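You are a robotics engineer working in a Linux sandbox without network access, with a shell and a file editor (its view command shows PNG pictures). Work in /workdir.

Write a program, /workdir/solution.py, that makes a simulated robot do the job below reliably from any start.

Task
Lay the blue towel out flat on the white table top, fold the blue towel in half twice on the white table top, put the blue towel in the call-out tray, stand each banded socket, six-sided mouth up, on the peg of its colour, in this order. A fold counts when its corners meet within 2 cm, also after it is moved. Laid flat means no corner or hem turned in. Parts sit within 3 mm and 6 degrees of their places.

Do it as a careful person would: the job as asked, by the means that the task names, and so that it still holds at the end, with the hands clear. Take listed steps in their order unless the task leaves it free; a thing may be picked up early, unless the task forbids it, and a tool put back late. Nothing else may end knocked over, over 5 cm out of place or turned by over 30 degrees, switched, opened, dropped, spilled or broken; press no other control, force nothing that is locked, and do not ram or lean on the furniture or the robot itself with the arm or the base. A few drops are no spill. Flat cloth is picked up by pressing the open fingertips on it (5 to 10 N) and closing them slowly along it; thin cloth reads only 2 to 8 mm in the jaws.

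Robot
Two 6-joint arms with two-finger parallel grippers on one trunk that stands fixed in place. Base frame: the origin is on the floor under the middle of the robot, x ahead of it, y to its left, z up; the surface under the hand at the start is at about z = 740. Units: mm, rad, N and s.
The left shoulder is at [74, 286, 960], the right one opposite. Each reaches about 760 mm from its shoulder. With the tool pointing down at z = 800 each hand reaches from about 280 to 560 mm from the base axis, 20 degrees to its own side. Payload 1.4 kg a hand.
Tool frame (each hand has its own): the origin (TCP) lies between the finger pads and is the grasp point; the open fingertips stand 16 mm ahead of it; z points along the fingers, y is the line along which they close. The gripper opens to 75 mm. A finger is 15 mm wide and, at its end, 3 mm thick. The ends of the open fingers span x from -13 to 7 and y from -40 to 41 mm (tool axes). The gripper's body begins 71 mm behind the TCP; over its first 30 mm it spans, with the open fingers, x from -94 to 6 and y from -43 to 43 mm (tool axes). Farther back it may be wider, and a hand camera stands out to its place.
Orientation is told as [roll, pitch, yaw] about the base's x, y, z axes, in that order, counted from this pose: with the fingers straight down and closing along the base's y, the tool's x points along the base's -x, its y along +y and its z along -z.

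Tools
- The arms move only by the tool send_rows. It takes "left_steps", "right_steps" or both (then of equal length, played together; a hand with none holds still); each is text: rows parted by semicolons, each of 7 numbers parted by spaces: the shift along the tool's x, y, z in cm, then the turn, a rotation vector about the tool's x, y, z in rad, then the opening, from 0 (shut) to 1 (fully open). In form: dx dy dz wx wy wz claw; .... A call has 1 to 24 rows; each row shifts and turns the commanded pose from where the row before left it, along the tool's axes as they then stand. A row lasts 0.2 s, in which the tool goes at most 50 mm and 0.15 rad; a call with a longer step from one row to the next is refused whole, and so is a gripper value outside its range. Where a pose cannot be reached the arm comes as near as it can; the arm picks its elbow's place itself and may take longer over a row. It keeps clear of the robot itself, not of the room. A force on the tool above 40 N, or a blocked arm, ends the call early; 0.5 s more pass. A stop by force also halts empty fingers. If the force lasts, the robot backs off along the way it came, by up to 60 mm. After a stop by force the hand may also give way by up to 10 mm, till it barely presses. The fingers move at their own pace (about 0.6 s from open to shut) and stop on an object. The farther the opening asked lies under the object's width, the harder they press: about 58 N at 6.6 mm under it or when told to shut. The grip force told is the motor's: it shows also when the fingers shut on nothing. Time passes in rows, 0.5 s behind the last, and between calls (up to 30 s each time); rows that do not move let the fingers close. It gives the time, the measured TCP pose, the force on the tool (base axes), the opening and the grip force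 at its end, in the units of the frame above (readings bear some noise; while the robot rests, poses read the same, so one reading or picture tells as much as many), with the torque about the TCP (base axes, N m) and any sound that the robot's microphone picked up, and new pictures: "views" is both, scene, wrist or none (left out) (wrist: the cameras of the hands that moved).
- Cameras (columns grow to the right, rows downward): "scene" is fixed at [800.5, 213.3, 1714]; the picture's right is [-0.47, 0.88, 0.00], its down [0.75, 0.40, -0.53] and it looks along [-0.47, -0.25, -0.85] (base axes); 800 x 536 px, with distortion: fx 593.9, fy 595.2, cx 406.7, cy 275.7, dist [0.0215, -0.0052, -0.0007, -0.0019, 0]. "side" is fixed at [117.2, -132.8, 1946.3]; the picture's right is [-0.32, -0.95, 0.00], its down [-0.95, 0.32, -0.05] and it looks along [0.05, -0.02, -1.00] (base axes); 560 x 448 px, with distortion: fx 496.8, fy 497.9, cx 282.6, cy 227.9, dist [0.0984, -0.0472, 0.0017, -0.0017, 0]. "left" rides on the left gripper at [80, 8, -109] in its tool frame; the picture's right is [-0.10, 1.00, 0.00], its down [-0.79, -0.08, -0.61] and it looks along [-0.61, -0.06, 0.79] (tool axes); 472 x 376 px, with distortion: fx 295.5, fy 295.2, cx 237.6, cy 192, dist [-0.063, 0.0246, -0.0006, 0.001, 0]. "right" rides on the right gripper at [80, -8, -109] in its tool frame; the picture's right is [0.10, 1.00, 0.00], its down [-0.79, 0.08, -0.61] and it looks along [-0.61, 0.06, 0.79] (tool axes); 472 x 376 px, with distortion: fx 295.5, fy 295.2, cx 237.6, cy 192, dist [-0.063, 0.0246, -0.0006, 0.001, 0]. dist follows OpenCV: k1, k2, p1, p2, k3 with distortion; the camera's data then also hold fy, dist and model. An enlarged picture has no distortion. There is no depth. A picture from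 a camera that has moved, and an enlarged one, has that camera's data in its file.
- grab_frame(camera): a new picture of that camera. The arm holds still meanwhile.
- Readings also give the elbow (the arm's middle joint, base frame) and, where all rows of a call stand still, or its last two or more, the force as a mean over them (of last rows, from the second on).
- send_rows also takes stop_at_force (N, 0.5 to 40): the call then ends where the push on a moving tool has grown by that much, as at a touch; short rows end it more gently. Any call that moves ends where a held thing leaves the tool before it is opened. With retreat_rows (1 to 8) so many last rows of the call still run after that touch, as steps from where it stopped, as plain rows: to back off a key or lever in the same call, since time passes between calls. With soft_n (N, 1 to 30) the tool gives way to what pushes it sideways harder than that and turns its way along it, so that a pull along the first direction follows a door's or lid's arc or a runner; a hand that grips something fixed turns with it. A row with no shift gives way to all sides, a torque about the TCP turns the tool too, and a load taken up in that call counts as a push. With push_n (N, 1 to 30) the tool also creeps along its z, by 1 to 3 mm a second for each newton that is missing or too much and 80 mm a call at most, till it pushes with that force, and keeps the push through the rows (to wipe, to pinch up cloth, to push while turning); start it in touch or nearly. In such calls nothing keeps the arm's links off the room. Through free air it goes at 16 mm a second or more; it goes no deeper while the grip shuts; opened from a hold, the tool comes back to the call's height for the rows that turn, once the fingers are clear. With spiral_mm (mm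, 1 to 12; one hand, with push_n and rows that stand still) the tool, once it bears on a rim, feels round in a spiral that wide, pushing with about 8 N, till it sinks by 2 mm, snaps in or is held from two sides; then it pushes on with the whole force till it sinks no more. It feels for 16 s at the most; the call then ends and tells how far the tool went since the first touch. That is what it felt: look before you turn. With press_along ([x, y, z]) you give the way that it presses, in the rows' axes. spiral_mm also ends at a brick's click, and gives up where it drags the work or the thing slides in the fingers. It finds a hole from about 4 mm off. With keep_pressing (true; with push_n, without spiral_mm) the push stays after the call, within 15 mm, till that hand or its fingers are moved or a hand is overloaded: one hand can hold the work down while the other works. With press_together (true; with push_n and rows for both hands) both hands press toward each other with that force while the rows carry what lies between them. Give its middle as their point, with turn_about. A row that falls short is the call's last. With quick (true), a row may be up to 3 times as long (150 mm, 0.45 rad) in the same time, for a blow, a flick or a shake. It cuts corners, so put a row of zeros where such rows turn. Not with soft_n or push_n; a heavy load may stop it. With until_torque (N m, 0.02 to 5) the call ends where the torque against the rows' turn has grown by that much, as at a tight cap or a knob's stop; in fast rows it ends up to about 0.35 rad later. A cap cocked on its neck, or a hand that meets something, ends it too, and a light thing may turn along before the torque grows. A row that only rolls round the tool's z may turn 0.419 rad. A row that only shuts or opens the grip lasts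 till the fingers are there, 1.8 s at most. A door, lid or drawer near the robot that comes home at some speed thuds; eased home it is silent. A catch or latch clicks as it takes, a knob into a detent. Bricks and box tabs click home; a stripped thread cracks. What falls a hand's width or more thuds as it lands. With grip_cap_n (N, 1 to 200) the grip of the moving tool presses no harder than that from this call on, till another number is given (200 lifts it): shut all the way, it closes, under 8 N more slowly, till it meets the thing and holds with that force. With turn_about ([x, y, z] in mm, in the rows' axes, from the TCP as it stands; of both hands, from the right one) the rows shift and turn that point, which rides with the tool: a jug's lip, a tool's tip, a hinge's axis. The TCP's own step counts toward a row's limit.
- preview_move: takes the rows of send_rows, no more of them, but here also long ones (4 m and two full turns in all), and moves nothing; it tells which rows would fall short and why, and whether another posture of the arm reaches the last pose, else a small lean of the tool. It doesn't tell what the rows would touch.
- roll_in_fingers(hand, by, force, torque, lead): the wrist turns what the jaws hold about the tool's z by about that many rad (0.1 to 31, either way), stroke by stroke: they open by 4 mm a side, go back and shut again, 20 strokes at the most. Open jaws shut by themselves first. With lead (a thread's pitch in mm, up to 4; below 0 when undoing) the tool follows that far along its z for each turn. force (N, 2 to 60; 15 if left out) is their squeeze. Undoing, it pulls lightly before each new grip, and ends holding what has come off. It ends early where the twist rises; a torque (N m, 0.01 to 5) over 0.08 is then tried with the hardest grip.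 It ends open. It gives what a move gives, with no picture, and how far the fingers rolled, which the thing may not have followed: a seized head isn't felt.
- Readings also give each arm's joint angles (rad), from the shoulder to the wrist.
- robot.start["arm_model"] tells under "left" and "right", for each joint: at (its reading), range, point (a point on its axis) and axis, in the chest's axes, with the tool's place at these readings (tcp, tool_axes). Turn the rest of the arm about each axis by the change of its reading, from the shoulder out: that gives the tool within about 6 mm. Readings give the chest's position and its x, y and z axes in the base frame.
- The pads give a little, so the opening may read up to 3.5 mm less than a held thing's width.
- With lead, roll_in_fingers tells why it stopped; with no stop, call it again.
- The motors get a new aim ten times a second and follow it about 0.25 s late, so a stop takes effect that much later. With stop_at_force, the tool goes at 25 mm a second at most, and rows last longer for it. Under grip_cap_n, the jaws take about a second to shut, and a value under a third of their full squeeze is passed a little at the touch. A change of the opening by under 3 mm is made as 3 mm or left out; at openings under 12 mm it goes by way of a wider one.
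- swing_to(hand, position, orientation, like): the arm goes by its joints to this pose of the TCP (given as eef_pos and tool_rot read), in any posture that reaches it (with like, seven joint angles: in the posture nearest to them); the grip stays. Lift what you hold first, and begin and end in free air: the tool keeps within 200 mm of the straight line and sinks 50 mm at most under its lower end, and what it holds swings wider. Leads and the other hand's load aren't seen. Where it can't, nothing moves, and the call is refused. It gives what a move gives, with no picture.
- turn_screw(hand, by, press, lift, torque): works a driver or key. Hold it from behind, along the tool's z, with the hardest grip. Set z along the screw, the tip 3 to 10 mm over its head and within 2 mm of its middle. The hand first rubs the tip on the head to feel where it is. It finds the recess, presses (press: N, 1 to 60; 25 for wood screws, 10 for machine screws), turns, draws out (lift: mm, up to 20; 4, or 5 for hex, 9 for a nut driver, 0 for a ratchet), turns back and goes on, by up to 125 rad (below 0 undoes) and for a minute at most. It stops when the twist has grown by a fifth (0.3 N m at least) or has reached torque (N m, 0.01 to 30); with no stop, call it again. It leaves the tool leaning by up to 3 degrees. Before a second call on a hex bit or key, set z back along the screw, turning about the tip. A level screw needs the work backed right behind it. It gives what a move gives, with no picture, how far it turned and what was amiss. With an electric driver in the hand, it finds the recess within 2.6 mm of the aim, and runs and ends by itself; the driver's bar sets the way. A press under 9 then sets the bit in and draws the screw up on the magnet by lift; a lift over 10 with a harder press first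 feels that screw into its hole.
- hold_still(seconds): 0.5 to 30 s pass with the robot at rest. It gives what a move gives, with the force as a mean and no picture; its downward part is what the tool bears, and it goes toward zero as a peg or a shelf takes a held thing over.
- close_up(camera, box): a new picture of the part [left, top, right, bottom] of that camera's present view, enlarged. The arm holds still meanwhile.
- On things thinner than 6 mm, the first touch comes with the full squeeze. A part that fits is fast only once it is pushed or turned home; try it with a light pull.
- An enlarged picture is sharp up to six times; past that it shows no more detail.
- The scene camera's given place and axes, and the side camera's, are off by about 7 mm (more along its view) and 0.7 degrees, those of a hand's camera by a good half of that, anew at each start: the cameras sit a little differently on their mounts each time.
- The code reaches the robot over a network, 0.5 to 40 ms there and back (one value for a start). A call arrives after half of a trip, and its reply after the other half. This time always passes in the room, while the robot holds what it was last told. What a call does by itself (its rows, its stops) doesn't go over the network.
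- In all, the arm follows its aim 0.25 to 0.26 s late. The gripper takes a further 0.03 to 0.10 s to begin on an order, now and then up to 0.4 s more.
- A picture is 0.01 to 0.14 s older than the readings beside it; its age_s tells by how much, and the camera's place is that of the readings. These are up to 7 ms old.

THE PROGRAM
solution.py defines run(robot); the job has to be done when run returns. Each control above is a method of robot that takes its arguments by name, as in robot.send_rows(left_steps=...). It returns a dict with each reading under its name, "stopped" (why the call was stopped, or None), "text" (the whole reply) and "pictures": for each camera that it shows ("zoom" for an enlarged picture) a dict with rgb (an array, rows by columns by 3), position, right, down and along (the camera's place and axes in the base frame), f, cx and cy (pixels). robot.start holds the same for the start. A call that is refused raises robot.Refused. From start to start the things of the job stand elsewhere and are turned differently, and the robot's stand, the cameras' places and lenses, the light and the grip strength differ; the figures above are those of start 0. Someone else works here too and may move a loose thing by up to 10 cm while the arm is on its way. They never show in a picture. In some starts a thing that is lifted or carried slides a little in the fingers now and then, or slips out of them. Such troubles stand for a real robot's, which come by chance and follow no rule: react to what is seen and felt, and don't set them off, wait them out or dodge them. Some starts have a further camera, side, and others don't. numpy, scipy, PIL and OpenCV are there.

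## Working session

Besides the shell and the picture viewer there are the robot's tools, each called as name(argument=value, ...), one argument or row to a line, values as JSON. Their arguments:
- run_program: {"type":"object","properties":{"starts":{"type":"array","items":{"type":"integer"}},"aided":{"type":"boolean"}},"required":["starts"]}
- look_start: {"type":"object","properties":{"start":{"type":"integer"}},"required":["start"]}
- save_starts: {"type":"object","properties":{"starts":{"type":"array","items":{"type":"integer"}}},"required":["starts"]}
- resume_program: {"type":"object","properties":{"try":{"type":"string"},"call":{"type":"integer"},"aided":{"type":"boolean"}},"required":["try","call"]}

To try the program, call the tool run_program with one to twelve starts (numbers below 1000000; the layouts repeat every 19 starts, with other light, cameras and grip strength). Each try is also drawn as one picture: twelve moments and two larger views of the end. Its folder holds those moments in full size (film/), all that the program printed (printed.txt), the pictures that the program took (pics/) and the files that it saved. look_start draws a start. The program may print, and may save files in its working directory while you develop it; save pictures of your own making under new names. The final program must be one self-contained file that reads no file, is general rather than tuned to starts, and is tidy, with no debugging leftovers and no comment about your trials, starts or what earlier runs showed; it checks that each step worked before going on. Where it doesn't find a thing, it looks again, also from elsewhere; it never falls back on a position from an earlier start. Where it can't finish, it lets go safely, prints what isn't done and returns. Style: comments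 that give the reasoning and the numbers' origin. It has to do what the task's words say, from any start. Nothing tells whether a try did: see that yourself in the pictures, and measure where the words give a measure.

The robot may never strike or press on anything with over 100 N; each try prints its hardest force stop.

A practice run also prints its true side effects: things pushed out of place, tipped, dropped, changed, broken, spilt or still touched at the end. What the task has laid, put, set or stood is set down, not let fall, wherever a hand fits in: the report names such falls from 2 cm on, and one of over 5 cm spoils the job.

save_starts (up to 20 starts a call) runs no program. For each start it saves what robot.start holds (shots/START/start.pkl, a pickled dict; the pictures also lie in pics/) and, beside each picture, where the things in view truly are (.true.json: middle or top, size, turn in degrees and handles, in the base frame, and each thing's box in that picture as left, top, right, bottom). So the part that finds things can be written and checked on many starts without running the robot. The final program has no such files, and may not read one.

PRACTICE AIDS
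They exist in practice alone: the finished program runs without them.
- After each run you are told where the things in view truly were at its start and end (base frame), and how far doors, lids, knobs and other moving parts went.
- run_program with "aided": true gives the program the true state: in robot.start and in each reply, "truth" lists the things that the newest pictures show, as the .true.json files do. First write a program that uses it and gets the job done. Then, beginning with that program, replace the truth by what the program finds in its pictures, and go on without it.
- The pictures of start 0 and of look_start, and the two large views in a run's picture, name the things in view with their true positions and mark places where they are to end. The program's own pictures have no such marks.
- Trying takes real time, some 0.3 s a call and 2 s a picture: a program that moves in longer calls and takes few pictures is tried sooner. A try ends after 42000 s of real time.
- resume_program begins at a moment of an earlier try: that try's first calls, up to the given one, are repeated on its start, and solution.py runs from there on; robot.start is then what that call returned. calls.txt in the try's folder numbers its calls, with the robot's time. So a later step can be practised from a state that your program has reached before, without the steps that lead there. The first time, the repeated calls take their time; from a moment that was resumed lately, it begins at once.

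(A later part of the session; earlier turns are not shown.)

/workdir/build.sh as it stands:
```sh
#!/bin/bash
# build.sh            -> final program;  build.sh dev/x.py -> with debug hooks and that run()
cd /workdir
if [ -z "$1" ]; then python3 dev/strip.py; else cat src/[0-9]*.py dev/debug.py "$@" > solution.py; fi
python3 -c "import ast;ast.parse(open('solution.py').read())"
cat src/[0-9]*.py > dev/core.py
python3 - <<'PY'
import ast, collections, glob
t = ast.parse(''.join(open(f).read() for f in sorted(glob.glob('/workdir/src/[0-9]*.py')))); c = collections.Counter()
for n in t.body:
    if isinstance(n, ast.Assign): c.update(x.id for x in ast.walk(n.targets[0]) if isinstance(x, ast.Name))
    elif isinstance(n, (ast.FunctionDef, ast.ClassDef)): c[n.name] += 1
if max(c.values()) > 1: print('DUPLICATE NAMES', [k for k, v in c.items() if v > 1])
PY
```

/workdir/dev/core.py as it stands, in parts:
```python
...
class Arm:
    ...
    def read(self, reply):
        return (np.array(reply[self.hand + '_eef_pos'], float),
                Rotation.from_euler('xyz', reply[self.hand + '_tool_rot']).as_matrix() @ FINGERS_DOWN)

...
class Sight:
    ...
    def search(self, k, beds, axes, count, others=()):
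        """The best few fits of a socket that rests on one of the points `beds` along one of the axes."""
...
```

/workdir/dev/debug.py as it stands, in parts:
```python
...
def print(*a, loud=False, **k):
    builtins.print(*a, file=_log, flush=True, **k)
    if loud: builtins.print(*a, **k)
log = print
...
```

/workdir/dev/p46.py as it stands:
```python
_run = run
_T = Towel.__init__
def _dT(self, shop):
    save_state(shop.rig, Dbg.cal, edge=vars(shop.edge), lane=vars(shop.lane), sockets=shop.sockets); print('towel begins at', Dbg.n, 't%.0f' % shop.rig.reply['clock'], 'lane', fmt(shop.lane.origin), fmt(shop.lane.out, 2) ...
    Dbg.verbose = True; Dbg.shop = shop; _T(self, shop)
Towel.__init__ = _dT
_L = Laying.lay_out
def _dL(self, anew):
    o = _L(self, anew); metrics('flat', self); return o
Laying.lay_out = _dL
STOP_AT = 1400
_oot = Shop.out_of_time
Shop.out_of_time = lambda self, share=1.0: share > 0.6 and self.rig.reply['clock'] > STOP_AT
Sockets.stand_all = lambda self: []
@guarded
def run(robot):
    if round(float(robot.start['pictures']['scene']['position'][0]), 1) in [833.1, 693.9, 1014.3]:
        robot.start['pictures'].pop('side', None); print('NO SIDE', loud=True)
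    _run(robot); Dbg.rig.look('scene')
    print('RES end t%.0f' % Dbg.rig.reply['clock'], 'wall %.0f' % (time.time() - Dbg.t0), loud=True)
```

```bash
cd /workdir; cut -c1-160 runs/146_start47/log.txt
```

```text
EXP {'run': '131_start47', 'call': 195, 'x': 1}
[388,691,815] [-0.901, 1.45, 0.0, 0.023, 1.545, 1.485, -0.106]
  #196 t378 r8 l [388,691,815] F[0,1,0] o74.8 g0 
FELL SHORT 5.3
  #197 t379 r20 l [388,691,815] F[0,1,1] o74.8 g0 | r [27,-647,928] F[-1,-6,1] o75.1 g0 
FELL SHORT 10.4
  #198 t379 r15 l [388,691,815] F[1,0,0] o74.8 g0 
FELL SHORT 10.4
  #199 t381 r6 r [-99,-572,939] F[-3,-3,2] o75.1 g0 
  #200 t382 r15 l [388,691,815] F[0,0,0] o74.8 g0 
FELL SHORT 10.4
  #201 t383 r4 l [396,702,864] F[-1,-2,-4] o74.8 g0 
SWUNG left [-100,572,939]
[-100,572,939] [-2.108, 0.326, 0.0, 1.543, 1.271, 1.557, -0.033]
```

```bash
cd /workdir && rm -rf tmp/src_147 && cp -r src tmp/src_147 && sed -i 's/^STOP_AT = .*/STOP_AT = 1300/' dev/p46.py && ./build.sh dev/p46.py && cd dev && python3 smoke.py
```

```text
undefined ['a', 'b', 'k', 'way', 'x', 'xs', 'y', 'ys', 'z', 'zs']
attrs []
reached first call
```

run_program(
  starts=[83,89,41,43,48,50,44,49,57,38,40,47],
  aided=true,
)

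```text
start 83: the program ran to its end; ended at 1359 s after 701 calls; force stops 0; side effects: none; picture: runs/147_start83/film.png
truly, at the start (base frame, mm): blue towel middle [397.0, -260.0, 768.0], its own corners [[517.0, -193.0, 741.0], [432.0, -250.0, 741.0], [251.0, -316.0, 741.0], [350.0, -186.0, 741.0]], 20% lying open; white table top top [304.0, -474.0, 740.0], turned 45.0 degrees; call-out tray top [678.0, -70.0, 744.0], turned -135.0 degrees; red banded socket middle [430.0, 8.0, 755.0], turned -157.0 degrees; blue banded socket middle [424.0, -40.0, 755.0], turned -175.0 degrees; green banded socket middle [297.0, -60.0, 755.0], turned 97.0 degrees; yellow banded socket middle [515.0, 65.0, 755.0], turned 95.0 degrees; purple banded socket middle [566.0, 163.0, 755.0], turned -68.0 degrees; orange banded socket middle [576.0, 218.0, 755.0], turned 37.0 degrees; white banded socket middle [487.0, 116.0, 755.0], turned -174.0 degrees; black banded socket middle [262.0, -85.0, 755.0], turned -33.0 degrees; pink banded socket middle [656.0, 210.0, 755.0], turned -67.0 degrees
truly, at the end (base frame, mm): blue towel middle [401.0, -395.0, 745.0], its own corners [[408.0, -616.0, 745.0], [259.0, -586.0, 741.0], [343.0, -162.0, 742.0], [453.0, -200.0, 742.0]], 62% lying open; white table top top [304.0, -474.0, 740.0], turned 45.0 degrees; call-out tray top [678.0, -70.0, 744.0], turned -135.0 degrees; red banded socket middle [430.0, 8.0, 755.0], turned -157.0 degrees; blue banded socket middle [424.0, -40.0, 755.0], turned -175.0 degrees; green banded socket middle [297.0, -60.0, 755.0], turned 97.0 degrees; yellow banded socket middle [515.0, 65.0, 755.0], turned 95.0 degrees; purple banded socket middle [566.0, 163.0, 755.0],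 turned -68.0 degrees; orange banded socket middle [576.0, 218.0, 755.0], turned 37.0 degrees; white banded socket middle [487.0, 116.0, 755.0], turned -174.0 degrees; black banded socket middle [262.0, -85.0, 755.0], turned -33.0 degrees; pink banded socket middle [656.0, 210.0, 755.0], turned -67.0 degrees; folded orange t-shirt middle [-190.0, -785.0, 769.0], turned -134.0 degrees; folded orange t-shirt middle [-174.0, -793.0, 749.0], turned -136.0 degrees
RES end t1359 wall 3335

start 89: the program ran to its end; ended at 1346 s after 683 calls; force stops 0; side effects: none; picture: runs/147_start89/film.png
truly, at the start (base frame, mm): blue towel middle [362.0, -282.0, 760.0], its own corners [[497.0, -248.0, 755.0], [409.0, -260.0, 741.0], [243.0, -347.0, 742.0], [333.0, -198.0, 741.0]], 23% lying open; white table top top [304.0, -474.0, 740.0], turned 45.0 degrees; call-out tray top [678.0, -70.0, 744.0], turned -135.0 degrees; red banded socket middle [608.0, 201.0, 755.0], turned 121.0 degrees; blue banded socket middle [469.0, 46.0, 755.0], turned -42.0 degrees; green banded socket middle [338.0, -8.0, 755.0], turned -171.0 degrees; yellow banded socket middle [526.0, 123.0, 755.0], turned -68.0 degrees; purple banded socket middle [464.0, 126.0, 755.0], turned -116.0 degrees; orange banded socket middle [631.0, 239.0, 755.0], turned 50.0 degrees; white banded socket middle [596.0, 149.0, 755.0], turned -78.0 degrees; black banded socket middle [512.0, 65.0, 755.0], turned -125.0 degrees; pink banded socket middle [541.0, 192.0, 755.0], turned 120.0 degrees; call-out tray middle [654.0, -46.0, 754.0], turned -135.0 degrees
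truly, at the end (base frame, mm): blue towel middle [392.0, -436.0, 742.0], its own corners [[273.0, -655.0, 741.0], [457.0, -634.0, 759.0], [454.0, -215.0, 753.0], [281.0, -226.0, 754.0]], 69% lying open; white table top top [304.0, -474.0, 740.0], turned 45.0 degrees; call-out tray top [678.0, -70.0, 744.0], turned -135.0 degrees; red banded socket middle [608.0, 201.0, 755.0], turned 121.0 degrees; blue banded socket middle [469.0, 46.0, 755.0], turned -42.0 degrees; green banded socket middle [338.0, -8.0, 755.0], turned -171.0 degrees; yellow banded socket middle [526.0, 123.0, 755.0], turned -68.0 degrees; purple banded socket middle [464.0, 126.0, 755.0], turned -116.0 degrees; orange banded socket middle [631.0, 239.0, 755.0], turned 50.0 degrees; white banded socket middle [596.0, 149.0, 755.0], turned -78.0 degrees; black banded socket middle [512.0, 65.0, 755.0], turned -125.0 degrees; pink banded socket middle [541.0, 192.0, 755.0], turned 120.0 degrees; folded orange t-shirt middle [-190.0, -785.0, 769.0], turned -134.0 degrees; folded orange t-shirt middle [-174.0, -793.0, 749.0], turned -136.0 degrees
RES end t1346 wall 3150

start 41: the program ran to its end; ended at 1350 s after 671 calls; force stops 0; side effects: none; picture: runs/147_start41/film.png
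truly, at the start (base frame, mm): blue towel middle [349.0, -270.0, 767.0], its own corners [[464.0, -217.0, 744.0], [346.0, -264.0, 741.0], [215.0, -301.0, 746.0], [365.0, -208.0, 744.0]], 19% lying open; white table top top [304.0, -474.0, 740.0], turned 45.0 degrees; call-out tray top [678.0, -70.0, 744.0], turned -135.0 degrees; red banded socket middle [345.0, 3.0, 755.0], turned -80.0 degrees; blue banded socket middle [443.0, -1.0, 755.0], turned 161.0 degrees; green banded socket middle [470.0, 32.0, 755.0], turned 156.0 degrees; yellow banded socket middle [523.0, 68.0, 755.0], turned 75.0 degrees; purple banded socket middle [385.0, 51.0, 755.0], turned 124.0 degrees; orange banded socket middle [580.0, 205.0, 755.0], turned -145.0 degrees; white banded socket middle [621.0, 240.0, 755.0], turned -111.0 degrees; black banded socket middle [549.0, 114.0, 755.0], turned -153.0 degrees; pink banded socket middle [533.0, 174.0, 755.0], turned -161.0 degrees
truly, at the end (base frame, mm): blue towel middle [297.0, -381.0, 743.0], its own corners [[203.0, -154.0, 741.0], [448.0, -178.0, 741.0], [415.0, -610.0, 741.0], [156.0, -583.0, 744.0]], 89% lying open; white table top top [304.0, -474.0, 740.0], turned 45.0 degrees; call-out tray top [678.0, -70.0, 744.0], turned -135.0 degrees; red banded socket middle [345.0, 3.0, 755.0], turned -80.0 degrees; blue banded socket middle [443.0, -1.0, 755.0], turned 161.0 degrees; green banded socket middle [470.0, 32.0, 755.0], turned 156.0 degrees; yellow banded socket middle [523.0, 68.0, 755.0], turned 75.0 degrees; purple banded socket middle [385.0, 51.0, 755.0], turned 124.0 degrees; orange banded socket middle [580.0, 205.0, 755.0], turned -145.0 degrees; white banded socket middle [621.0, 240.0, 755.0], turned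 -111.0 degrees; black banded socket middle [549.0, 114.0, 755.0], turned -153.0 degrees; pink banded socket middle [533.0, 174.0, 755.0], turned -161.0 degrees; folded orange t-shirt middle [-190.0, -785.0, 769.0], turned -134.0 degrees; folded orange t-shirt middle [-174.0, -793.0, 749.0], turned -136.0 degrees
RES end t1350 wall 2904

start 43: the program ran to its end; ended at 1353 s after 674 calls; force stops 0; side effects: none; picture: runs/147_start43/film.png
truly, at the start (base frame, mm): blue towel middle [336.0, -342.0, 767.0], its own corners [[467.0, -307.0, 747.0], [353.0, -331.0, 741.0], [210.0, -359.0, 741.0], [279.0, -274.0, 741.0]], 17% lying open; white table top top [304.0, -544.0, 740.0], turned 45.0 degrees; call-out tray top [678.0, -141.0, 744.0], turned -135.0 degrees; red banded socket middle [553.0, 62.0, 755.0], turned -154.0 degrees; blue banded socket middle [471.0, -11.0, 755.0], turned -113.0 degrees; green banded socket middle [590.0, 155.0, 755.0], turned 116.0 degrees; yellow banded socket middle [518.0, 34.0, 755.0], turned -24.0 degrees; purple banded socket middle [450.0, 35.0, 755.0], turned 6.0 degrees; orange banded socket middle [547.0, 113.0, 755.0], turned 176.0 degrees; white banded socket middle [410.0, -40.0, 755.0], turned 108.0 degrees; black banded socket middle [384.0, -80.0, 755.0], turned -65.0 degrees; pink banded socket middle [602.0, 74.0, 755.0], turned -143.0 degrees
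truly, at the end (base frame, mm): blue towel middle [343.0, -470.0, 741.0], its own corners [[197.0, -248.0, 741.0], [485.0, -270.0, 752.0], [486.0, -691.0, 744.0], [194.0, -678.0, 741.0]], 98% lying open; white table top top [304.0, -544.0, 740.0], turned 45.0 degrees; call-out tray top [678.0, -141.0, 744.0], turned -135.0 degrees; red banded socket middle [553.0, 62.0, 755.0], turned -154.0 degrees; blue banded socket middle [471.0, -11.0, 755.0], turned -113.0 degrees; green banded socket middle [590.0, 155.0, 755.0], turned 116.0 degrees; yellow banded socket middle [518.0, 34.0, 755.0], turned -24.0 degrees; purple banded socket middle [450.0, 35.0, 755.0], turned 6.0 degrees; orange banded socket middle [547.0, 113.0, 755.0], turned 176.0 degrees; white banded socket middle [410.0, -40.0, 755.0], turned 108.0 degrees; black banded socket middle [384.0, -80.0, 755.0], turned -65.0 degrees; pink banded socket middle [602.0, 74.0, 755.0], turned -143.0 degrees; folded orange t-shirt middle [-190.0, -855.0, 769.0], turned -134.0 degrees; folded orange t-shirt middle [-174.0, -864.0, 749.0], turned -136.0 degrees
RES end t1353 wall 3119

start 48: the program ran to its end; ended at 895 s after 501 calls; force stops 0; side effects: none; picture: runs/147_start48/film.png
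truly, at the start (base frame, mm): blue towel middle [350.0, -297.0, 763.0], its own corners [[487.0, -258.0, 741.0], [370.0, -281.0, 741.0], [206.0, -329.0, 741.0], [296.0, -232.0, 741.0]], 19% lying open; white table top top [304.0, -474.0, 740.0], turned 45.0 degrees; call-out tray top [678.0, -70.0, 744.0], turned -135.0 degrees; red banded socket middle [410.0, -4.0, 755.0], turned -98.0 degrees; blue banded socket middle [365.0, -23.0, 755.0], turned -93.0 degrees; green banded socket middle [517.0, 54.0, 755.0], turned -172.0 degrees; yellow banded socket middle [438.0, 93.0, 755.0], turned 110.0 degrees; purple banded socket middle [545.0, 158.0, 755.0], turned 43.0 degrees; orange banded socket middle [607.0, 224.0, 755.0], turned -133.0 degrees; white banded socket middle [325.0, -64.0, 755.0], turned -97.0 degrees; black banded socket middle [715.0, 189.0, 755.0], turned -86.0 degrees; pink banded socket middle [628.0, 180.0, 755.0], turned -93.0 degrees
truly, at the end (base frame, mm): blue towel middle [689.0, -55.0, 748.0], its own corners [[643.0, -173.0, 750.0], [643.0, -169.0, 748.0], [648.0, -170.0, 747.0], [647.0, -166.0, 745.0]], 27% lying open; white table top top [304.0, -474.0, 740.0], turned 45.0 degrees; call-out tray top [678.0, -70.0, 744.0], turned -135.0 degrees; red banded socket middle [410.0, -4.0, 755.0], turned -98.0 degrees; blue banded socket middle [365.0, -23.0, 755.0], turned -93.0 degrees; green banded socket middle [517.0, 54.0, 755.0], turned -172.0 degrees; yellow banded socket middle [438.0, 93.0, 755.0], turned 110.0 degrees; purple banded socket middle [545.0, 158.0, 755.0], turned 43.0 degrees; orange banded socket middle [607.0, 224.0, 755.0], turned -133.0 degrees; white banded socket middle [325.0, -64.0, 755.0], turned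 -97.0 degrees; black banded socket middle [715.0, 189.0, 755.0], turned -86.0 degrees; pink banded socket middle [628.0, 180.0, 755.0], turned -93.0 degrees; folded orange t-shirt middle [-190.0, -785.0, 769.0], turned -134.0 degrees; folded orange t-shirt middle [-174.0, -793.0, 749.0], turned -136.0 degrees
RES end t894 wall 2191

start 50: the program ran to its end; ended at 1349 s after 650 calls; force stops 0; side effects: none; picture: runs/147_start50/film.png
truly, at the start (base frame, mm): blue towel middle [446.0, -1.0, 765.0], its own corners [[441.0, 145.0, 741.0], [458.0, 29.0, 741.0], [435.0, -140.0, 743.0], [379.0, 11.0, 741.0]], 20% lying open; white table top top [500.0, -170.0, 740.0], turned 90.0 degrees; call-out tray top [479.0, 380.0, 744.0], turned -90.0 degrees; red banded socket middle [198.0, 245.0, 755.0], turned -116.0 degrees; blue banded socket middle [268.0, 368.0, 755.0], turned 98.0 degrees; green banded socket middle [259.0, 501.0, 755.0], turned -94.0 degrees; yellow banded socket middle [227.0, 342.0, 755.0], turned -7.0 degrees; purple banded socket middle [256.0, 294.0, 755.0], turned -161.0 degrees; orange banded socket middle [275.0, 412.0, 755.0], turned 100.0 degrees; white banded socket middle [226.0, 136.0, 755.0], turned -1.0 degrees; black banded socket middle [210.0, 528.0, 755.0], turned 87.0 degrees; pink banded socket middle [220.0, 445.0, 755.0], turned -68.0 degrees; call-out tray middle [445.0, 380.0, 754.0], turned -90.0 degrees
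truly, at the end (base frame, mm): blue towel middle [383.0, -181.0, 754.0], its own corners [[510.0, -398.0, 743.0], [405.0, -182.0, 747.0], [238.0, 18.0, 743.0], [307.0, -82.0, 755.0]], 26% lying open; white table top top [500.0, -170.0, 740.0], turned 90.0 degrees; call-out tray top [479.0, 380.0, 744.0], turned -90.0 degrees; red banded socket middle [198.0, 245.0, 755.0], turned -116.0 degrees; blue banded socket middle [268.0, 368.0, 755.0], turned 98.0 degrees; green banded socket middle [259.0, 501.0, 755.0], turned -94.0 degrees; yellow banded socket middle [227.0, 342.0, 755.0], turned -7.0 degrees; purple banded socket middle [256.0, 294.0, 755.0], turned -161.0 degrees; orange banded socket middle [275.0, 412.0, 755.0], turned 100.0 degrees; white banded socket middle [226.0, 136.0, 755.0], turned -1.0 degrees; black banded socket middle [210.0, 528.0, 755.0], turned 87.0 degrees; pink banded socket middle [220.0, 445.0, 755.0], turned -68.0 degrees
RES end t1349 wall 3266

start 44: the program ran to its end; ended at 1112 s after 595 calls; force stops 0; side effects: none; picture: runs/147_start44/film.png
truly, at the start (base frame, mm): blue towel middle [378.0, 95.0, 764.0], its own corners [[457.0, 214.0, 741.0], [409.0, 131.0, 741.0], [331.0, -5.0, 741.0], [271.0, 89.0, 741.0]], 19% lying open; white table top top [500.0, -170.0, 740.0], turned 90.0 degrees; call-out tray top [479.0, 380.0, 744.0], turned -90.0 degrees; red banded socket middle [250.0, 149.0, 755.0], turned -117.0 degrees; blue banded socket middle [237.0, 321.0, 755.0], turned 2.0 degrees; green banded socket middle [220.0, 417.0, 755.0], turned -88.0 degrees; yellow banded socket middle [243.0, 358.0, 755.0], turned 116.0 degrees; purple banded socket middle [231.0, 562.0,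 755.0], turned 92.0 degrees; orange banded socket middle [268.0, 544.0, 755.0], turned -87.0 degrees; white banded socket middle [197.0, 373.0, 755.0], turned 61.0 degrees; black banded socket middle [208.0, 74.0, 755.0], turned -158.0 degrees; pink banded socket middle [257.0, 270.0, 755.0], turned -31.0 degrees; call-out tray middle [445.0, 380.0, 754.0], turned -90.0 degrees; guide plate middle [276.0, 725.0, 748.0], turned -90.0 degrees
truly, at the end (base frame, mm): blue towel middle [470.0, 365.0, 748.0], its own corners [[527.0, 252.0, 754.0], [536.0, 259.0, 751.0], [530.0, 261.0, 745.0], [537.0, 263.0, 745.0]], 26% lying open; white table top top [500.0, -170.0, 740.0], turned 90.0 degrees; call-out tray top [479.0, 380.0, 744.0], turned -90.0 degrees; red banded socket middle [208.0, 263.0, 755.0], turned -75.0 degrees; blue banded socket middle [237.0, 321.0, 755.0], turned 2.0 degrees; green banded socket middle [220.0, 417.0, 755.0], turned -88.0 degrees; yellow banded socket middle [243.0, 358.0, 755.0], turned 116.0 degrees; purple banded socket middle [231.0, 562.0, 755.0], turned 92.0 degrees; orange banded socket middle [268.0, 544.0, 755.0], turned -87.0 degrees; white banded socket middle [197.0, 373.0, 755.0], turned 61.0 degrees; black banded socket middle [225.0, 471.0, 755.0], turned -100.0 degrees; pink banded socket middle [257.0, 270.0, 755.0], turned -31.0 degrees
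RES end t1111 wall 2686

start 49: the program ran to its end; ended at 1356 s after 673 calls; force stops 0; side effects: none; picture: runs/147_start49/film.png
truly, at the start (base frame, mm): blue towel middle [380.0, 81.0, 762.0], its own corners [[442.0, 212.0, 750.0], [391.0, 98.0, 741.0], [326.0, -54.0, 742.0], [319.0, 144.0, 741.0]], 26% lying open; white table top top [500.0, -170.0, 740.0], turned 90.0 degrees; call-out tray top [479.0, 380.0, 744.0], turned -90.0 degrees; red banded socket middle [186.0, 226.0, 755.0], turned 98.0 degrees; blue banded socket middle [188.0, 301.0, 755.0], turned -37.0 degrees; green banded socket middle [267.0, 415.0, 755.0], turned -116.0 degrees; yellow banded socket middle [253.0, 507.0, 755.0], turned -16.0 degrees; purple banded socket middle [233.0, 207.0, 755.0], turned -58.0 degrees; orange banded socket middle [184.0, 567.0, 755.0], turned -99.0 degrees; white banded socket middle [208.0, 497.0, 755.0], turned -42.0 degrees; black banded socket middle [271.0, 333.0, 755.0], turned -57.0 degrees; pink banded socket middle [261.0, 458.0, 755.0], turned -102.0 degrees; call-out tray middle [445.0, 380.0, 754.0], turned -90.0 degrees; guide plate middle [276.0, 725.0, 748.0], turned -90.0 degrees
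truly, at the end (base frame, mm): blue towel middle [364.0, -213.0, 741.0], its own corners [[516.0, -430.0, 741.0], [251.0, -407.0, 741.0], [219.0, 9.0, 742.0], [493.0, -2.0, 754.0]], 98% lying open; white table top top [500.0, -170.0, 740.0], turned 90.0 degrees; call-out tray top [479.0, 380.0, 744.0], turned -90.0 degrees; red banded socket middle [186.0, 226.0, 755.0], turned 98.0 degrees; blue banded socket middle [188.0, 301.0, 755.0], turned -37.0 degrees; green banded socket middle [267.0, 415.0, 755.0], turned -116.0 degrees; yellow banded socket middle [253.0, 507.0, 755.0], turned -16.0 degrees; purple banded socket middle [233.0, 207.0, 755.0], turned -58.0 degrees; orange banded socket middle [184.0, 567.0, 755.0], turned -99.0 degrees; white banded socket middle [208.0, 497.0, 755.0], turned -42.0 degrees; black banded socket middle [271.0, 333.0, 755.0], turned -57.0 degrees; pink banded socket middle [261.0, 458.0, 755.0], turned -102.0 degrees
RES end t1356 wall 3405

start 57: the program ran to its end; ended at 1303 s after 679 calls; force stops 0; side effects: none; picture: runs/147_start57/film.png
truly, at the start (base frame, mm): blue towel middle [450.0, -269.0, 765.0], its own corners [[493.0, -145.0, 741.0], [457.0, -258.0, 741.0], [417.0, -411.0, 742.0], [390.0, -253.0, 741.0]], 21% lying open; white table top top [500.0, -470.0, 740.0], turned 90.0 degrees; call-out tray top [479.0, 80.0, 744.0], turned -90.0 degrees; red banded socket middle [203.0, -159.0, 755.0], turned -57.0 degrees; blue banded socket middle [264.0, 17.0, 755.0], turned 99.0 degrees; green banded socket middle [253.0, -31.0, 755.0], turned -4.0 degrees; yellow banded socket middle [247.0, -96.0, 755.0], turned -84.0 degrees; purple banded socket middle [213.0,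 262.0, 755.0], turned 42.0 degrees; orange banded socket middle [261.0, 158.0, 755.0], turned -83.0 degrees; white banded socket middle [242.0, 61.0, 755.0], turned -63.0 degrees; black banded socket middle [262.0, 109.0, 755.0], turned 71.0 degrees; pink banded socket middle [190.0, 132.0, 755.0], turned -86.0 degrees; call-out tray middle [445.0, 80.0, 754.0], turned -90.0 degrees
truly, at the end (base frame, mm): blue towel middle [365.0, -338.0, 742.0], its own corners [[496.0, -110.0, 741.0], [215.0, -143.0, 763.0], [253.0, -570.0, 741.0], [510.0, -544.0, 741.0]], 95% lying open; white table top top [500.0, -470.0, 740.0], turned 90.0 degrees; call-out tray top [479.0, 80.0, 744.0], turned -90.0 degrees; red banded socket middle [212.0, -51.0, 755.0], turned -42.0 degrees; blue banded socket middle [264.0, 17.0, 755.0], turned 99.0 degrees; green banded socket middle [253.0, -31.0, 755.0], turned -4.0 degrees; yellow banded socket middle [212.0, -9.0, 755.0], turned -102.0 degrees; purple banded socket middle [213.0, 262.0, 755.0], turned 42.0 degrees; orange banded socket middle [261.0, 158.0, 755.0], turned -83.0 degrees; white banded socket middle [242.0, 61.0, 755.0], turned -63.0 degrees; black banded socket middle [262.0, 109.0, 755.0], turned 71.0 degrees; pink banded socket middle [190.0, 132.0, 755.0], turned -86.0 degrees; spring retainer middle [225.0, 627.0, 744.0], turned -90.0 degrees; rocker arm middle [254.0, 555.0, 745.0], turned -90.0 degrees; rocker arm middle [254.0, 503.0, 745.0], turned -90.0 degrees; cover nut middle [290.0, 638.0, 745.0], turned -90.0 degrees
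RES end t1303 wall 2896

start 38: the program ran to its end; ended at 841 s after 452 calls; force stops 0; side effects: none; picture: runs/147_start38/film.png
truly, at the start (base frame, mm): blue towel middle [450.0, -269.0, 765.0], its own corners [[493.0, -145.0, 741.0], [457.0, -258.0, 741.0], [417.0, -411.0, 742.0], [390.0, -253.0, 741.0]], 21% lying open; white table top top [500.0, -470.0, 740.0], turned 90.0 degrees; call-out tray top [479.0, 80.0, 744.0], turned -90.0 degrees; red banded socket middle [203.0, -159.0, 755.0], turned -57.0 degrees; blue banded socket middle [264.0, 17.0, 755.0], turned 99.0 degrees; green banded socket middle [253.0, -31.0, 755.0], turned -4.0 degrees; yellow banded socket middle [247.0, -96.0, 755.0], turned -84.0 degrees; purple banded socket middle [213.0, 262.0, 755.0], turned 42.0 degrees; orange banded socket middle [261.0, 158.0, 755.0], turned -83.0 degrees; white banded socket middle [242.0, 60.0, 755.0], turned -63.0 degrees; black banded socket middle [262.0, 109.0, 755.0], turned 71.0 degrees; pink banded socket middle [190.0, 132.0, 755.0], turned -86.0 degrees; call-out tray middle [445.0, 80.0, 754.0], turned -90.0 degrees
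truly, at the end (base frame, mm): blue towel middle [483.0, 58.0, 748.0], its own corners [[557.0, -47.0, 750.0], [556.0, -43.0, 748.0], [554.0, -42.0, 747.0], [550.0, -39.0, 745.0]], 27% lying open; white table top top [500.0, -470.0, 740.0], turned 90.0 degrees; call-out tray top [479.0, 80.0, 744.0], turned -90.0 degrees; red banded socket middle [215.0, -49.0, 755.0], turned -42.0 degrees; blue banded socket middle [264.0, 17.0, 755.0], turned 99.0 degrees; green banded socket middle [253.0, -31.0, 755.0], turned -4.0 degrees; yellow banded socket middle [212.0, -8.0, 755.0], turned -103.0 degrees; purple banded socket middle [213.0, 262.0, 755.0], turned 42.0 degrees; orange banded socket middle [261.0, 158.0, 755.0], turned -83.0 degrees; white banded socket middle [242.0, 60.0, 755.0], turned -63.0 degrees; black banded socket middle [262.0, 109.0, 755.0], turned 71.0 degrees; pink banded socket middle [190.0, 132.0, 755.0], turned -86.0 degrees; spring retainer middle [225.0, 627.0, 744.0], turned -90.0 degrees; rocker arm middle [254.0, 555.0, 745.0], turned -90.0 degrees; rocker arm middle [254.0, 503.0, 745.0], turned -90.0 degrees; cover nut middle [290.0, 638.0, 745.0], turned -90.0 degrees
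RES end t839 wall 1888

start 40: the program ran to its end; ended at 1343 s after 646 calls; force stops 0; side effects: none; picture: runs/147_start40/film.png
truly, at the start (base frame, mm): blue towel middle [380.0, 92.0, 767.0], its own corners [[462.0, 195.0, 753.0], [400.0, 82.0, 741.0], [299.0, -4.0, 742.0], [324.0, 102.0, 741.0]], 16% lying open; white table top top [500.0, -170.0, 740.0], turned 90.0 degrees; call-out tray top [479.0, 380.0, 744.0], turned -90.0 degrees; red banded socket middle [196.0, 151.0, 755.0], turned 7.0 degrees; blue banded socket middle [246.0, 448.0, 755.0], turned 126.0 degrees; green banded socket middle [198.0, 424.0, 755.0], turned -66.0 degrees; yellow banded socket middle [247.0, 384.0, 755.0], turned -179.0 degrees; purple banded socket middle [266.0, 524.0, 755.0], turned -11.0 degrees; orange banded socket middle [204.0, 477.0, 755.0], turned -163.0 degrees; white banded socket middle [264.0, 282.0, 755.0], turned -129.0 degrees; black banded socket middle [192.0, 309.0, 755.0], turned 75.0 degrees; pink banded socket middle [246.0, 113.0, 755.0], turned -145.0 degrees; call-out tray middle [445.0, 380.0, 754.0], turned -90.0 degrees; guide plate middle [276.0, 725.0, 748.0], turned -90.0 degrees
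truly, at the end (base frame, mm): blue towel middle [347.0, -169.0, 742.0], its own corners [[222.0, -396.0, 745.0], [510.0, -359.0, 741.0], [466.0, 62.0, 741.0], [186.0, 21.0, 753.0]], 97% lying open; white table top top [500.0, -170.0, 740.0], turned 90.0 degrees; call-out tray top [479.0, 380.0, 744.0], turned -90.0 degrees; red banded socket middle [196.0, 151.0, 755.0], turned 7.0 degrees; blue banded socket middle [246.0, 448.0, 755.0], turned 126.0 degrees; green banded socket middle [198.0, 424.0, 755.0], turned -66.0 degrees; yellow banded socket middle [247.0, 384.0, 755.0], turned -179.0 degrees; purple banded socket middle [266.0, 524.0, 755.0], turned -11.0 degrees; orange banded socket middle [204.0, 477.0, 755.0], turned -163.0 degrees; white banded socket middle [264.0, 282.0, 755.0], turned -129.0 degrees; black banded socket middle [192.0, 309.0, 755.0], turned 75.0 degrees; pink banded socket middle [246.0, 113.0, 755.0], turned -145.0 degrees
NO SIDE
RES end t1343 wall 2742

start 47: the program ran to its end; ended at 1414 s after 743 calls; force stops 0; side effects: none; picture: runs/147_start47/film.png
truly, at the start (base frame, mm): blue towel middle [375.0, -292.0, 770.0], its own corners [[497.0, -221.0, 746.0], [415.0, -276.0, 741.0], [281.0, -332.0, 741.0], [333.0, -221.0, 741.0]], 18% lying open; white table top top [304.0, -474.0, 740.0], turned 45.0 degrees; call-out tray top [678.0, -70.0, 744.0], turned -135.0 degrees; red banded socket middle [432.0, 4.0, 755.0], turned 54.0 degrees; blue banded socket middle [461.0, 91.0, 755.0], turned 104.0 degrees; green banded socket middle [539.0, 146.0, 755.0], turned 156.0 degrees; yellow banded socket middle [312.0, -94.0, 755.0], turned 121.0 degrees; purple banded socket middle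 [425.0, 56.0, 755.0], turned -127.0 degrees; orange banded socket middle [572.0, 200.0, 755.0], turned -135.0 degrees; white banded socket middle [496.0, 60.0, 755.0], turned -154.0 degrees; black banded socket middle [359.0, -9.0, 755.0], turned 46.0 degrees; pink banded socket middle [478.0, 146.0, 755.0], turned -133.0 degrees
truly, at the end (base frame, mm): blue towel middle [380.0, -371.0, 754.0], its own corners [[264.0, -166.0, 749.0], [317.0, -262.0, 741.0], [431.0, -467.0, 741.0], [428.0, -512.0, 763.0]], 32% lying open; white table top top [304.0, -474.0, 740.0], turned 45.0 degrees; call-out tray top [678.0, -70.0, 744.0], turned -135.0 degrees; red banded socket middle [432.0, 4.0, 755.0], turned 54.0 degrees; blue banded socket middle [461.0, 91.0, 755.0], turned 104.0 degrees; green banded socket middle [539.0, 146.0, 755.0], turned 156.0 degrees; yellow banded socket middle [312.0, -94.0, 755.0], turned 121.0 degrees; purple banded socket middle [425.0, 56.0, 755.0], turned -127.0 degrees; orange banded socket middle [572.0, 200.0, 755.0], turned -135.0 degrees; white banded socket middle [496.0, 60.0, 755.0], turned -154.0 degrees; black banded socket middle [359.0, -9.0, 755.0], turned 46.0 degrees; pink banded socket middle [478.0, 146.0, 755.0], turned -133.0 degrees; folded orange t-shirt middle [-190.0, -785.0, 769.0], turned -134.0 degrees; folded orange t-shirt middle [-174.0, -793.0, 749.0], turned -136.0 degrees
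NO SIDE
RES end t1414 wall 2682
```

```bash
cd /workdir/dev; python3 lay4.py 147 | cut -c1-1100; python3 s2.py 147; cat lay4.py
```

```text
38: -20 AoX37 Ao34 Ao55 i99(BT 4,6,3,1 2,3,9,1) o69 i97(gF 5,13,2,2 1,6,2,4) w99(gF 0,6,1,2 1,6,2,4) S1 S2 S3
40: -17 AoX47 Ao62 i101(gT -10,2,-7,6 2,1,4,2) o76 i103(BF -12,-2,-11,5 1,2,1,1) S1 S2 -27 AoX23 AoX35 Ao73
41: -20 Ao68 i100(gT 1,2,-1,0 2,2,5,2) o68 i99(BF 13,0,0,2 2,4,2,5) w99(BF 13,0,0,2 2,4,3,5) oX99(BT 13,0,0,2 3,4,2,5) o69 oX69 Ao56 i74 o58 o77 i98(gF 0,23,0,0 1,3,1,1) w99(gF -2,12,1,0 1,2,1,1) i92(gF 5,22,-1,19 5,4,1,1) w92(gF 5,22,0,20 5,4,1,1) i93(gF -5,34,0,10 6,2,2,1) w93(gF -5,34,0,10 6,2,2,1) Ao68 o56
43: -16 AoX53 Ao64 i98(BT 3,4,3,9 4,2,11,4) o72 i93(gF 1,43,0,3 2,6,4,6) w98(gF -1,17,0,0 1,4,3,6) w98(gF -1,17,0,0 1,3,3,6) i93(gF 11,1,-1,4 4,8,2,7) w93(gF 10,1,-1,4 4,8,3,6) i83 o57 o70 i94(gF 4,9,2,9 5,12,2,8) w94(gF 4,9,2,10 5,12,2,8) o73 o32 AoX34 Ao64 o61
44: -19 AoX41 Ao50 i67 o35 Ao37 AoX34 Ao62 i100(BF -2,1,5,1 0,3,1,6) S1 S2 S3
47: -18 AoX37 Ao70 i96(gT -8,6,-7,5 5,5,4,5) o69 i97(BF -6,5,-12,9 7,3,2,7) w99(BT -4,0,-7,5 5,1,3,7) o67 i95(gF 3,3,-5,21 5,1,4,2) w103(gF -6,-2,-9,5 4,0,3,2) S1 S2 S3 -25 AoX27
48: -19 AoX56 AoX26 AoX57 Ao68 i94(BF 2,7,4,9 5,4,19,2) o69 i99(gF 7,1,-4,1 1,10,3,4) p99(gF 7,0,-4,1 1,3,4,4) S1 S2 S3
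49: -24 Ao58 i96(BT -1,28,-1,2 0,4,5,1) o61 i79 o49 o34 AoX39 Ao32 AoX32 Ao57 i92(BF 1,31,0,14 12,5,23,3) o74
50: -18 Ao48 i68 o39 Ao48 i40 Ao64 o68 i96(gT 3,2,0,23 1,3,3,4) o56 i82 o62 o68 i88(BF 0,50,-3,18 8,1,1,1) w88(BF 0,50,-3,18 8,1,1,2) i77
57: -20 Ao67 i100(BT -3,2,2,0 1,2,6,3) o74 i88(gF 2,55,-2,22 0,4,4,3) w88(gF 1,55,-2,23 1,5,4,3) i93(gF 8,43,0,3 0,5,2,3) w98(gF -1,17,-1,0 1,3,2,3) w98(gF -1,17,-1,0 0,3,2,3) i83 o54 o55 i72 o55 o60 i88(gF 18,57,-1,2 2,1,4,5) w89(gF 13,54,0,4 1,0,3,5) w89(gF 13,53,0,4 1,1,3,5) AoX35 Ao73 i95(BF -1,28,2,3 14,2,7,3)
83: -18 AoX30 Ao63 i94(BF 6,6,4,9 6,1,12,4) w100(BT -2,3,6,0 1,1,12,4) o61 i85 o44 AoX27 AoX36 Ao42 oX42 Ao57 i90(gF 17,59,2,4 4,7,5,2) w90(gF 19,59,2,4 4,6,5,2) o70 i84
89: -22 Ao32 Ao60 o60 i83 o59 i88(gF 21,65,0,4 2,7,3,2) w89(gF 13,59,0,3 1,7,2,2) o48 i60 oX60 Ao65 i91(BF 16,6,6,49 8,1,6,5) w91(BF 15,6,6,49 9,1,7,5) i69 o48 o32
147_start38 corr R  16, -1 L   1,  1 s-0.048 | bottom moved   4, -6 | top-bottom   6,  4 (before 12) tip 424, 10 max 13
147_start40 corr R   3,  3 L  -4, -1 s-0.037 | bottom moved   4, -5 | top-bottom   6,  3 (before 14) tip 420, 14 max 16
147_start44 corr R  10,  9 L  -4,  5 s-0.048 | bottom moved   3, -3 | top-bottom   9, -2 (before 16) tip 422, 18 max 22
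147_start47 corr R   4, -1 L  -8,  3 s-0.036 | bottom moved   3, -4 | top-bottom   8, -4 (before 12) tip 415,  7 max 15
147_start48 corr R   3, -7 L  -4, -2 s-0.005 | bottom moved   5, -5 | top-bottom  14,  9 (before 22) tip 416,  1 max 35
"""one line a start: each lay's kind and the area that it left; near flat also true face (g/B), believed turn, flaws"""
import sys, glob, re, pickle, numpy as np
for d in sorted(glob.glob('/workdir/runs/%s_start*' % sys.argv[1]), key=lambda d: int(d.split('start')[1])):
    if len(sys.argv) > 2 and d.split('start')[1] not in sys.argv[2:]: continue
    L = open(d + '/log.txt').read().split('\n'); kind = '-'; out = []; air = ''
    lane = pickle.load(open(d + '/state.pkl', 'rb'))['lane']; A = np.array([lane['side'], lane['out']])
    for i, l in enumerate(L):
        if l.startswith('     towel'): c = np.array(eval(l.split()[1]), float)
        if l.startswith('lowest'): air = 'A'
        if l.startswith('LAY'): kind = air + l.split()[1][0] + ('X' if l.split()[2] in ('None', 'False') else ''); air = ''
        if l.startswith('pressed corner'): kind = 'p'
        if l.startswith('RES state'): out.append('S' + l[9]); kind = '-'
        if l.startswith('flat?'):
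            a = l.split(); s = '%s%.0f' % (kind, 100 * float(a[5]))
            if float(a[5]) > 0.85:
                nl = int(np.argmax(((c - c.mean(0)) @ A.T) @ (-1, -1)))
                s += '(%s%s %s %s)' % ('gB'[nl % 2], {'True': 'T', 'False': 'F', 'None': '?'}[a[9]], a[3][1:-1], a[7][1:-1])
            out.append(s); kind = 'w'
    print(d.split('start')[1] + ':', ' '.join(out))
```

```bash
cd /workdir/dev && cat > s3.py <<'EOF'
"""inward lays, per side: hem ahead of the tip and side length when down > spread > at the survey"""
import sys, glob, re, pickle, numpy as np
for run in sys.argv[1:]:
  tot = []
  for d in sorted(glob.glob('/workdir/runs/%s_start*' % run)):
    L = open(d + '/log.txt').read().split('\n'); lane = pickle.load(open(d + '/state.pkl', 'rb'))['lane']; tips = {}; cur = None; out = []
    for l in L:
        if l.startswith('  #'):
            for h, p in re.findall(r'([lr]) (\[[-\d,]+\]) F', l): tips[h] = np.array(eval(p), float)
        m = re.search(r'towel (\[\[\S+\]\])', l)
        if not m: continue
        c = np.array(eval(m.group(1)), float)
        if l.startswith('SNAP down'):
            k = [int(np.linalg.norm(c - tips[h], axis=1).argmin()) for h in 'lr']; ahead = [(tips[h] - c[j]) @ lane['out'] for h, j in zip('lr', k)]; cur = []
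        if cur is not None:
            cur.append([np.linalg.norm(c[j] - c[j ^ 1]) for j in k])
            if not l.startswith('SNAP'):
                out.append('|'.join('%.0f:' % ahead[s] + '>'.join('%.0f' % x[s] for x in cur) for s in (0, 1)))
                tot += [(s, ahead[s], cur[0][s], cur[-1][s]) for s in (0, 1)]; cur = None
    print(d[-11:], '  '.join(out))
  T = np.array(tot)
  for s in (0, 1):
    g = T[(T[:, 0] == s) & (T[:, 2] > 220) & (T[:, 2] < 255)]; print(run, 'lr'[s], 'good when down', len(g), 'of', (T[:, 0] == s).sum(), 'opened', (g[:, 3] > 280).sum())
EOF
python3 s3.py 131 147; grep -h "RES state\|folded?\|beyond" ../runs/147_start4[0478]/log.txt | cut -c1-130
```

```text
131_start40 17:235>294|12:233>293  15:226>270|11:237>295  18:234>295|11:227>292  16:227>293|9:220>295  16:224>264|11:233>293
131_start42 14:236>285|-2:216>275  13:228>295|-11:203>258  12:228>245|-11:202>239  9:226>297|-5:215>279
131_start47 
131_start50 
131_start57 17:231>272|2:223>293  16:230>294|5:204>289
131_start60 19:241>294|12:223>294
131_start66 16:233>295|1:194>269  14:225>286|-5:211>277
131_start71 18:222>285|19:232>294
131_start72 18:237>287|10:232>292  14:228>295|10:226>296
131_start81 15:139>174|-3:115>144  -2:213>283|3:218>279
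131_start83 2:218>275|13:230>285  17:229>285|1:218>250  34:188>246|-0:218>276  15:178>183|16:225>282  -20:168>219|17:234>283
131_start89 22:251>294|21:235>290  2:230>221|20:208>203  -2:202>257|16:199>187
131 l good when down 20 of 27 opened 15
131 r good when down 14 of 27 opened 14
147_start38 17:235>284>295|-10:194>240>280  16:243>298>293|10:226>236>277
147_start40 17:234>282>294|12:224>267>294  17:235>279>296|11:236>281>297
147_start41 16:240>281>297|17:236>286>295  19:247>285>292|14:236>284>296  7:97>142>145|16:136>180>227  17:238>285>297|17:227>269>272  35:244>292>296|17:229>264>276  52:238>281>293|16:217>261>259
147_start43 2:220>276>279|16:225>273>287  11:202>253>291|16:219>211>244  8:206>263>290|15:228>274>295  -11:146>132>158|16:216>258>261  17:231>268>285|2:214>258>274
147_start44 10:31>83>93|21:154>182>279  13:225>274>287|13:224>269>296
147_start47 18:244>286>293|11:237>279>294  16:238>280>289|9:232>277>295  16:242>274>278|11:238>282>295
147_start48 17:243>284>295|5:214>258>273  18:243>277>294|20:232>269>281
147_start49 24:239>286>295|1:215>260>261  17:205>196>197|-13:181>215>218  6:178>241>266|2:202>248>244
147_start50 -3:199>245>270|-31:65>77>91  -2:58>59>62|24:193>197>197  13:226>222>269|22:228>288>294  18:216>270>269|14:199>198>193  11:216>262>270|33:214>222>230  28:217>281>279|-17:112>120>120
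147_start57 16:238>286>294|4:225>269>292  15:224>264>273|7:223>225>237  17:239>289>295|5:226>231>248  35:227>263>268|12:211>212>212  8:202>206>205|-7:193>193>193  17:233>281>293|-13:187>182>184  34:222>262>284|6:187>227>257
147_start83 20:240>283>293|19:230>275>289  3:217>266>285|1:209>203>229  13:229>290>294|17:220>221>220  20:242>292>292|5:190>192>192
147_start89 3:201>256>259|4:193>192>193  1:236>284>295|5:189>186>185  36:240>283>289|33:138>136>138  29:217>219>225|21:230>292>289  -71:92>92>94|18:221>269>277
147 l good when down 30 of 47 opened 25
147 r good when down 21 of 47 opened 15
RES state1 t821 #388 open 0.51 d01 8 d23 6 d03 437 d12 437 d02 438 d13 436
folded? over [-1,4,0,2] blunt [2,5,3,1] area 1.018 line 0.011
RES state2 t885 #419 open 0.26 d01 8 d23 16 d03 12 d12 15 d02 14 d13 5
folded? over [8,-1,9,-2] blunt [4,7,2,3] area 1.036 line 0.010
folded? over [-218,5,-218,4] blunt [4,7,2,3] area 0.528 line 0.010
RES state1 t1026 #546 open 0.5 d01 4 d23 9 d03 433 d12 438 d02 435 d13 436
folded? over [0,-1,0,2] blunt [1,0,2,6] area 1.008 line 0.009
RES state2 t1068 #570 open 0.26 d01 20 d23 8 d03 22 d12 9 d02 18 d13 4
folded? over [-2,-3,2,-3] blunt [5,3,9,6] area 0.986 line 0.010
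RES state3 t1111 #592 open 0.26 d01 12 d23 7 d03 17 d12 9 d02 13 d13 7
beyond the bay 0
folded? over [2,0,1,-1] blunt [3,3,8,8] area 1.007 line 0.009
RES state1 t985 #507 open 0.52 d01 7 d23 11 d03 433 d12 436 d02 433 d13 435
folded? over [-2,1,0,3] blunt [1,1,4,1] area 1.016 line 0.007
RES state2 t1047 #539 open 0.27 d01 5 d23 12 d03 15 d12 8 d02 8 d13 10
folded? over [4,-3,3,-1] blunt [5,1,6,1] area 1.022 line 0.006
RES state3 t1104 #569 open 0.27 d01 3 d23 8 d03 14 d12 10 d02 12 d13 11
beyond the bay -10
folded? over [-4,4,-12,-9] blunt [1,2,11,29] area 0.952 line 0.008
folded? over [1,5,-7,-8] blunt [1,2,11,29] area 0.981 line 0.008
RES state1 t816 #452 open 0.52 d01 8 d23 32 d03 418 d12 431 d02 439 d13 410
folded? over [0,3,4,3] blunt [5,2,5,4] area 1.035 line 0.013
RES state2 t856 #476 open 0.27 d01 7 d23 30 d03 35 d12 4 d02 7 d13 28
folded? over [-1,-1,-3,-2] blunt [5,3,2,4] area 0.991 line 0.013
RES state3 t894 #498 open 0.27 d01 4 d23 5 d03 9 d12 5 d02 7 d13 6
beyond the bay -1
folded? over [0,0,1,2] blunt [5,8,3,2] area 1.015 line 0.013
```

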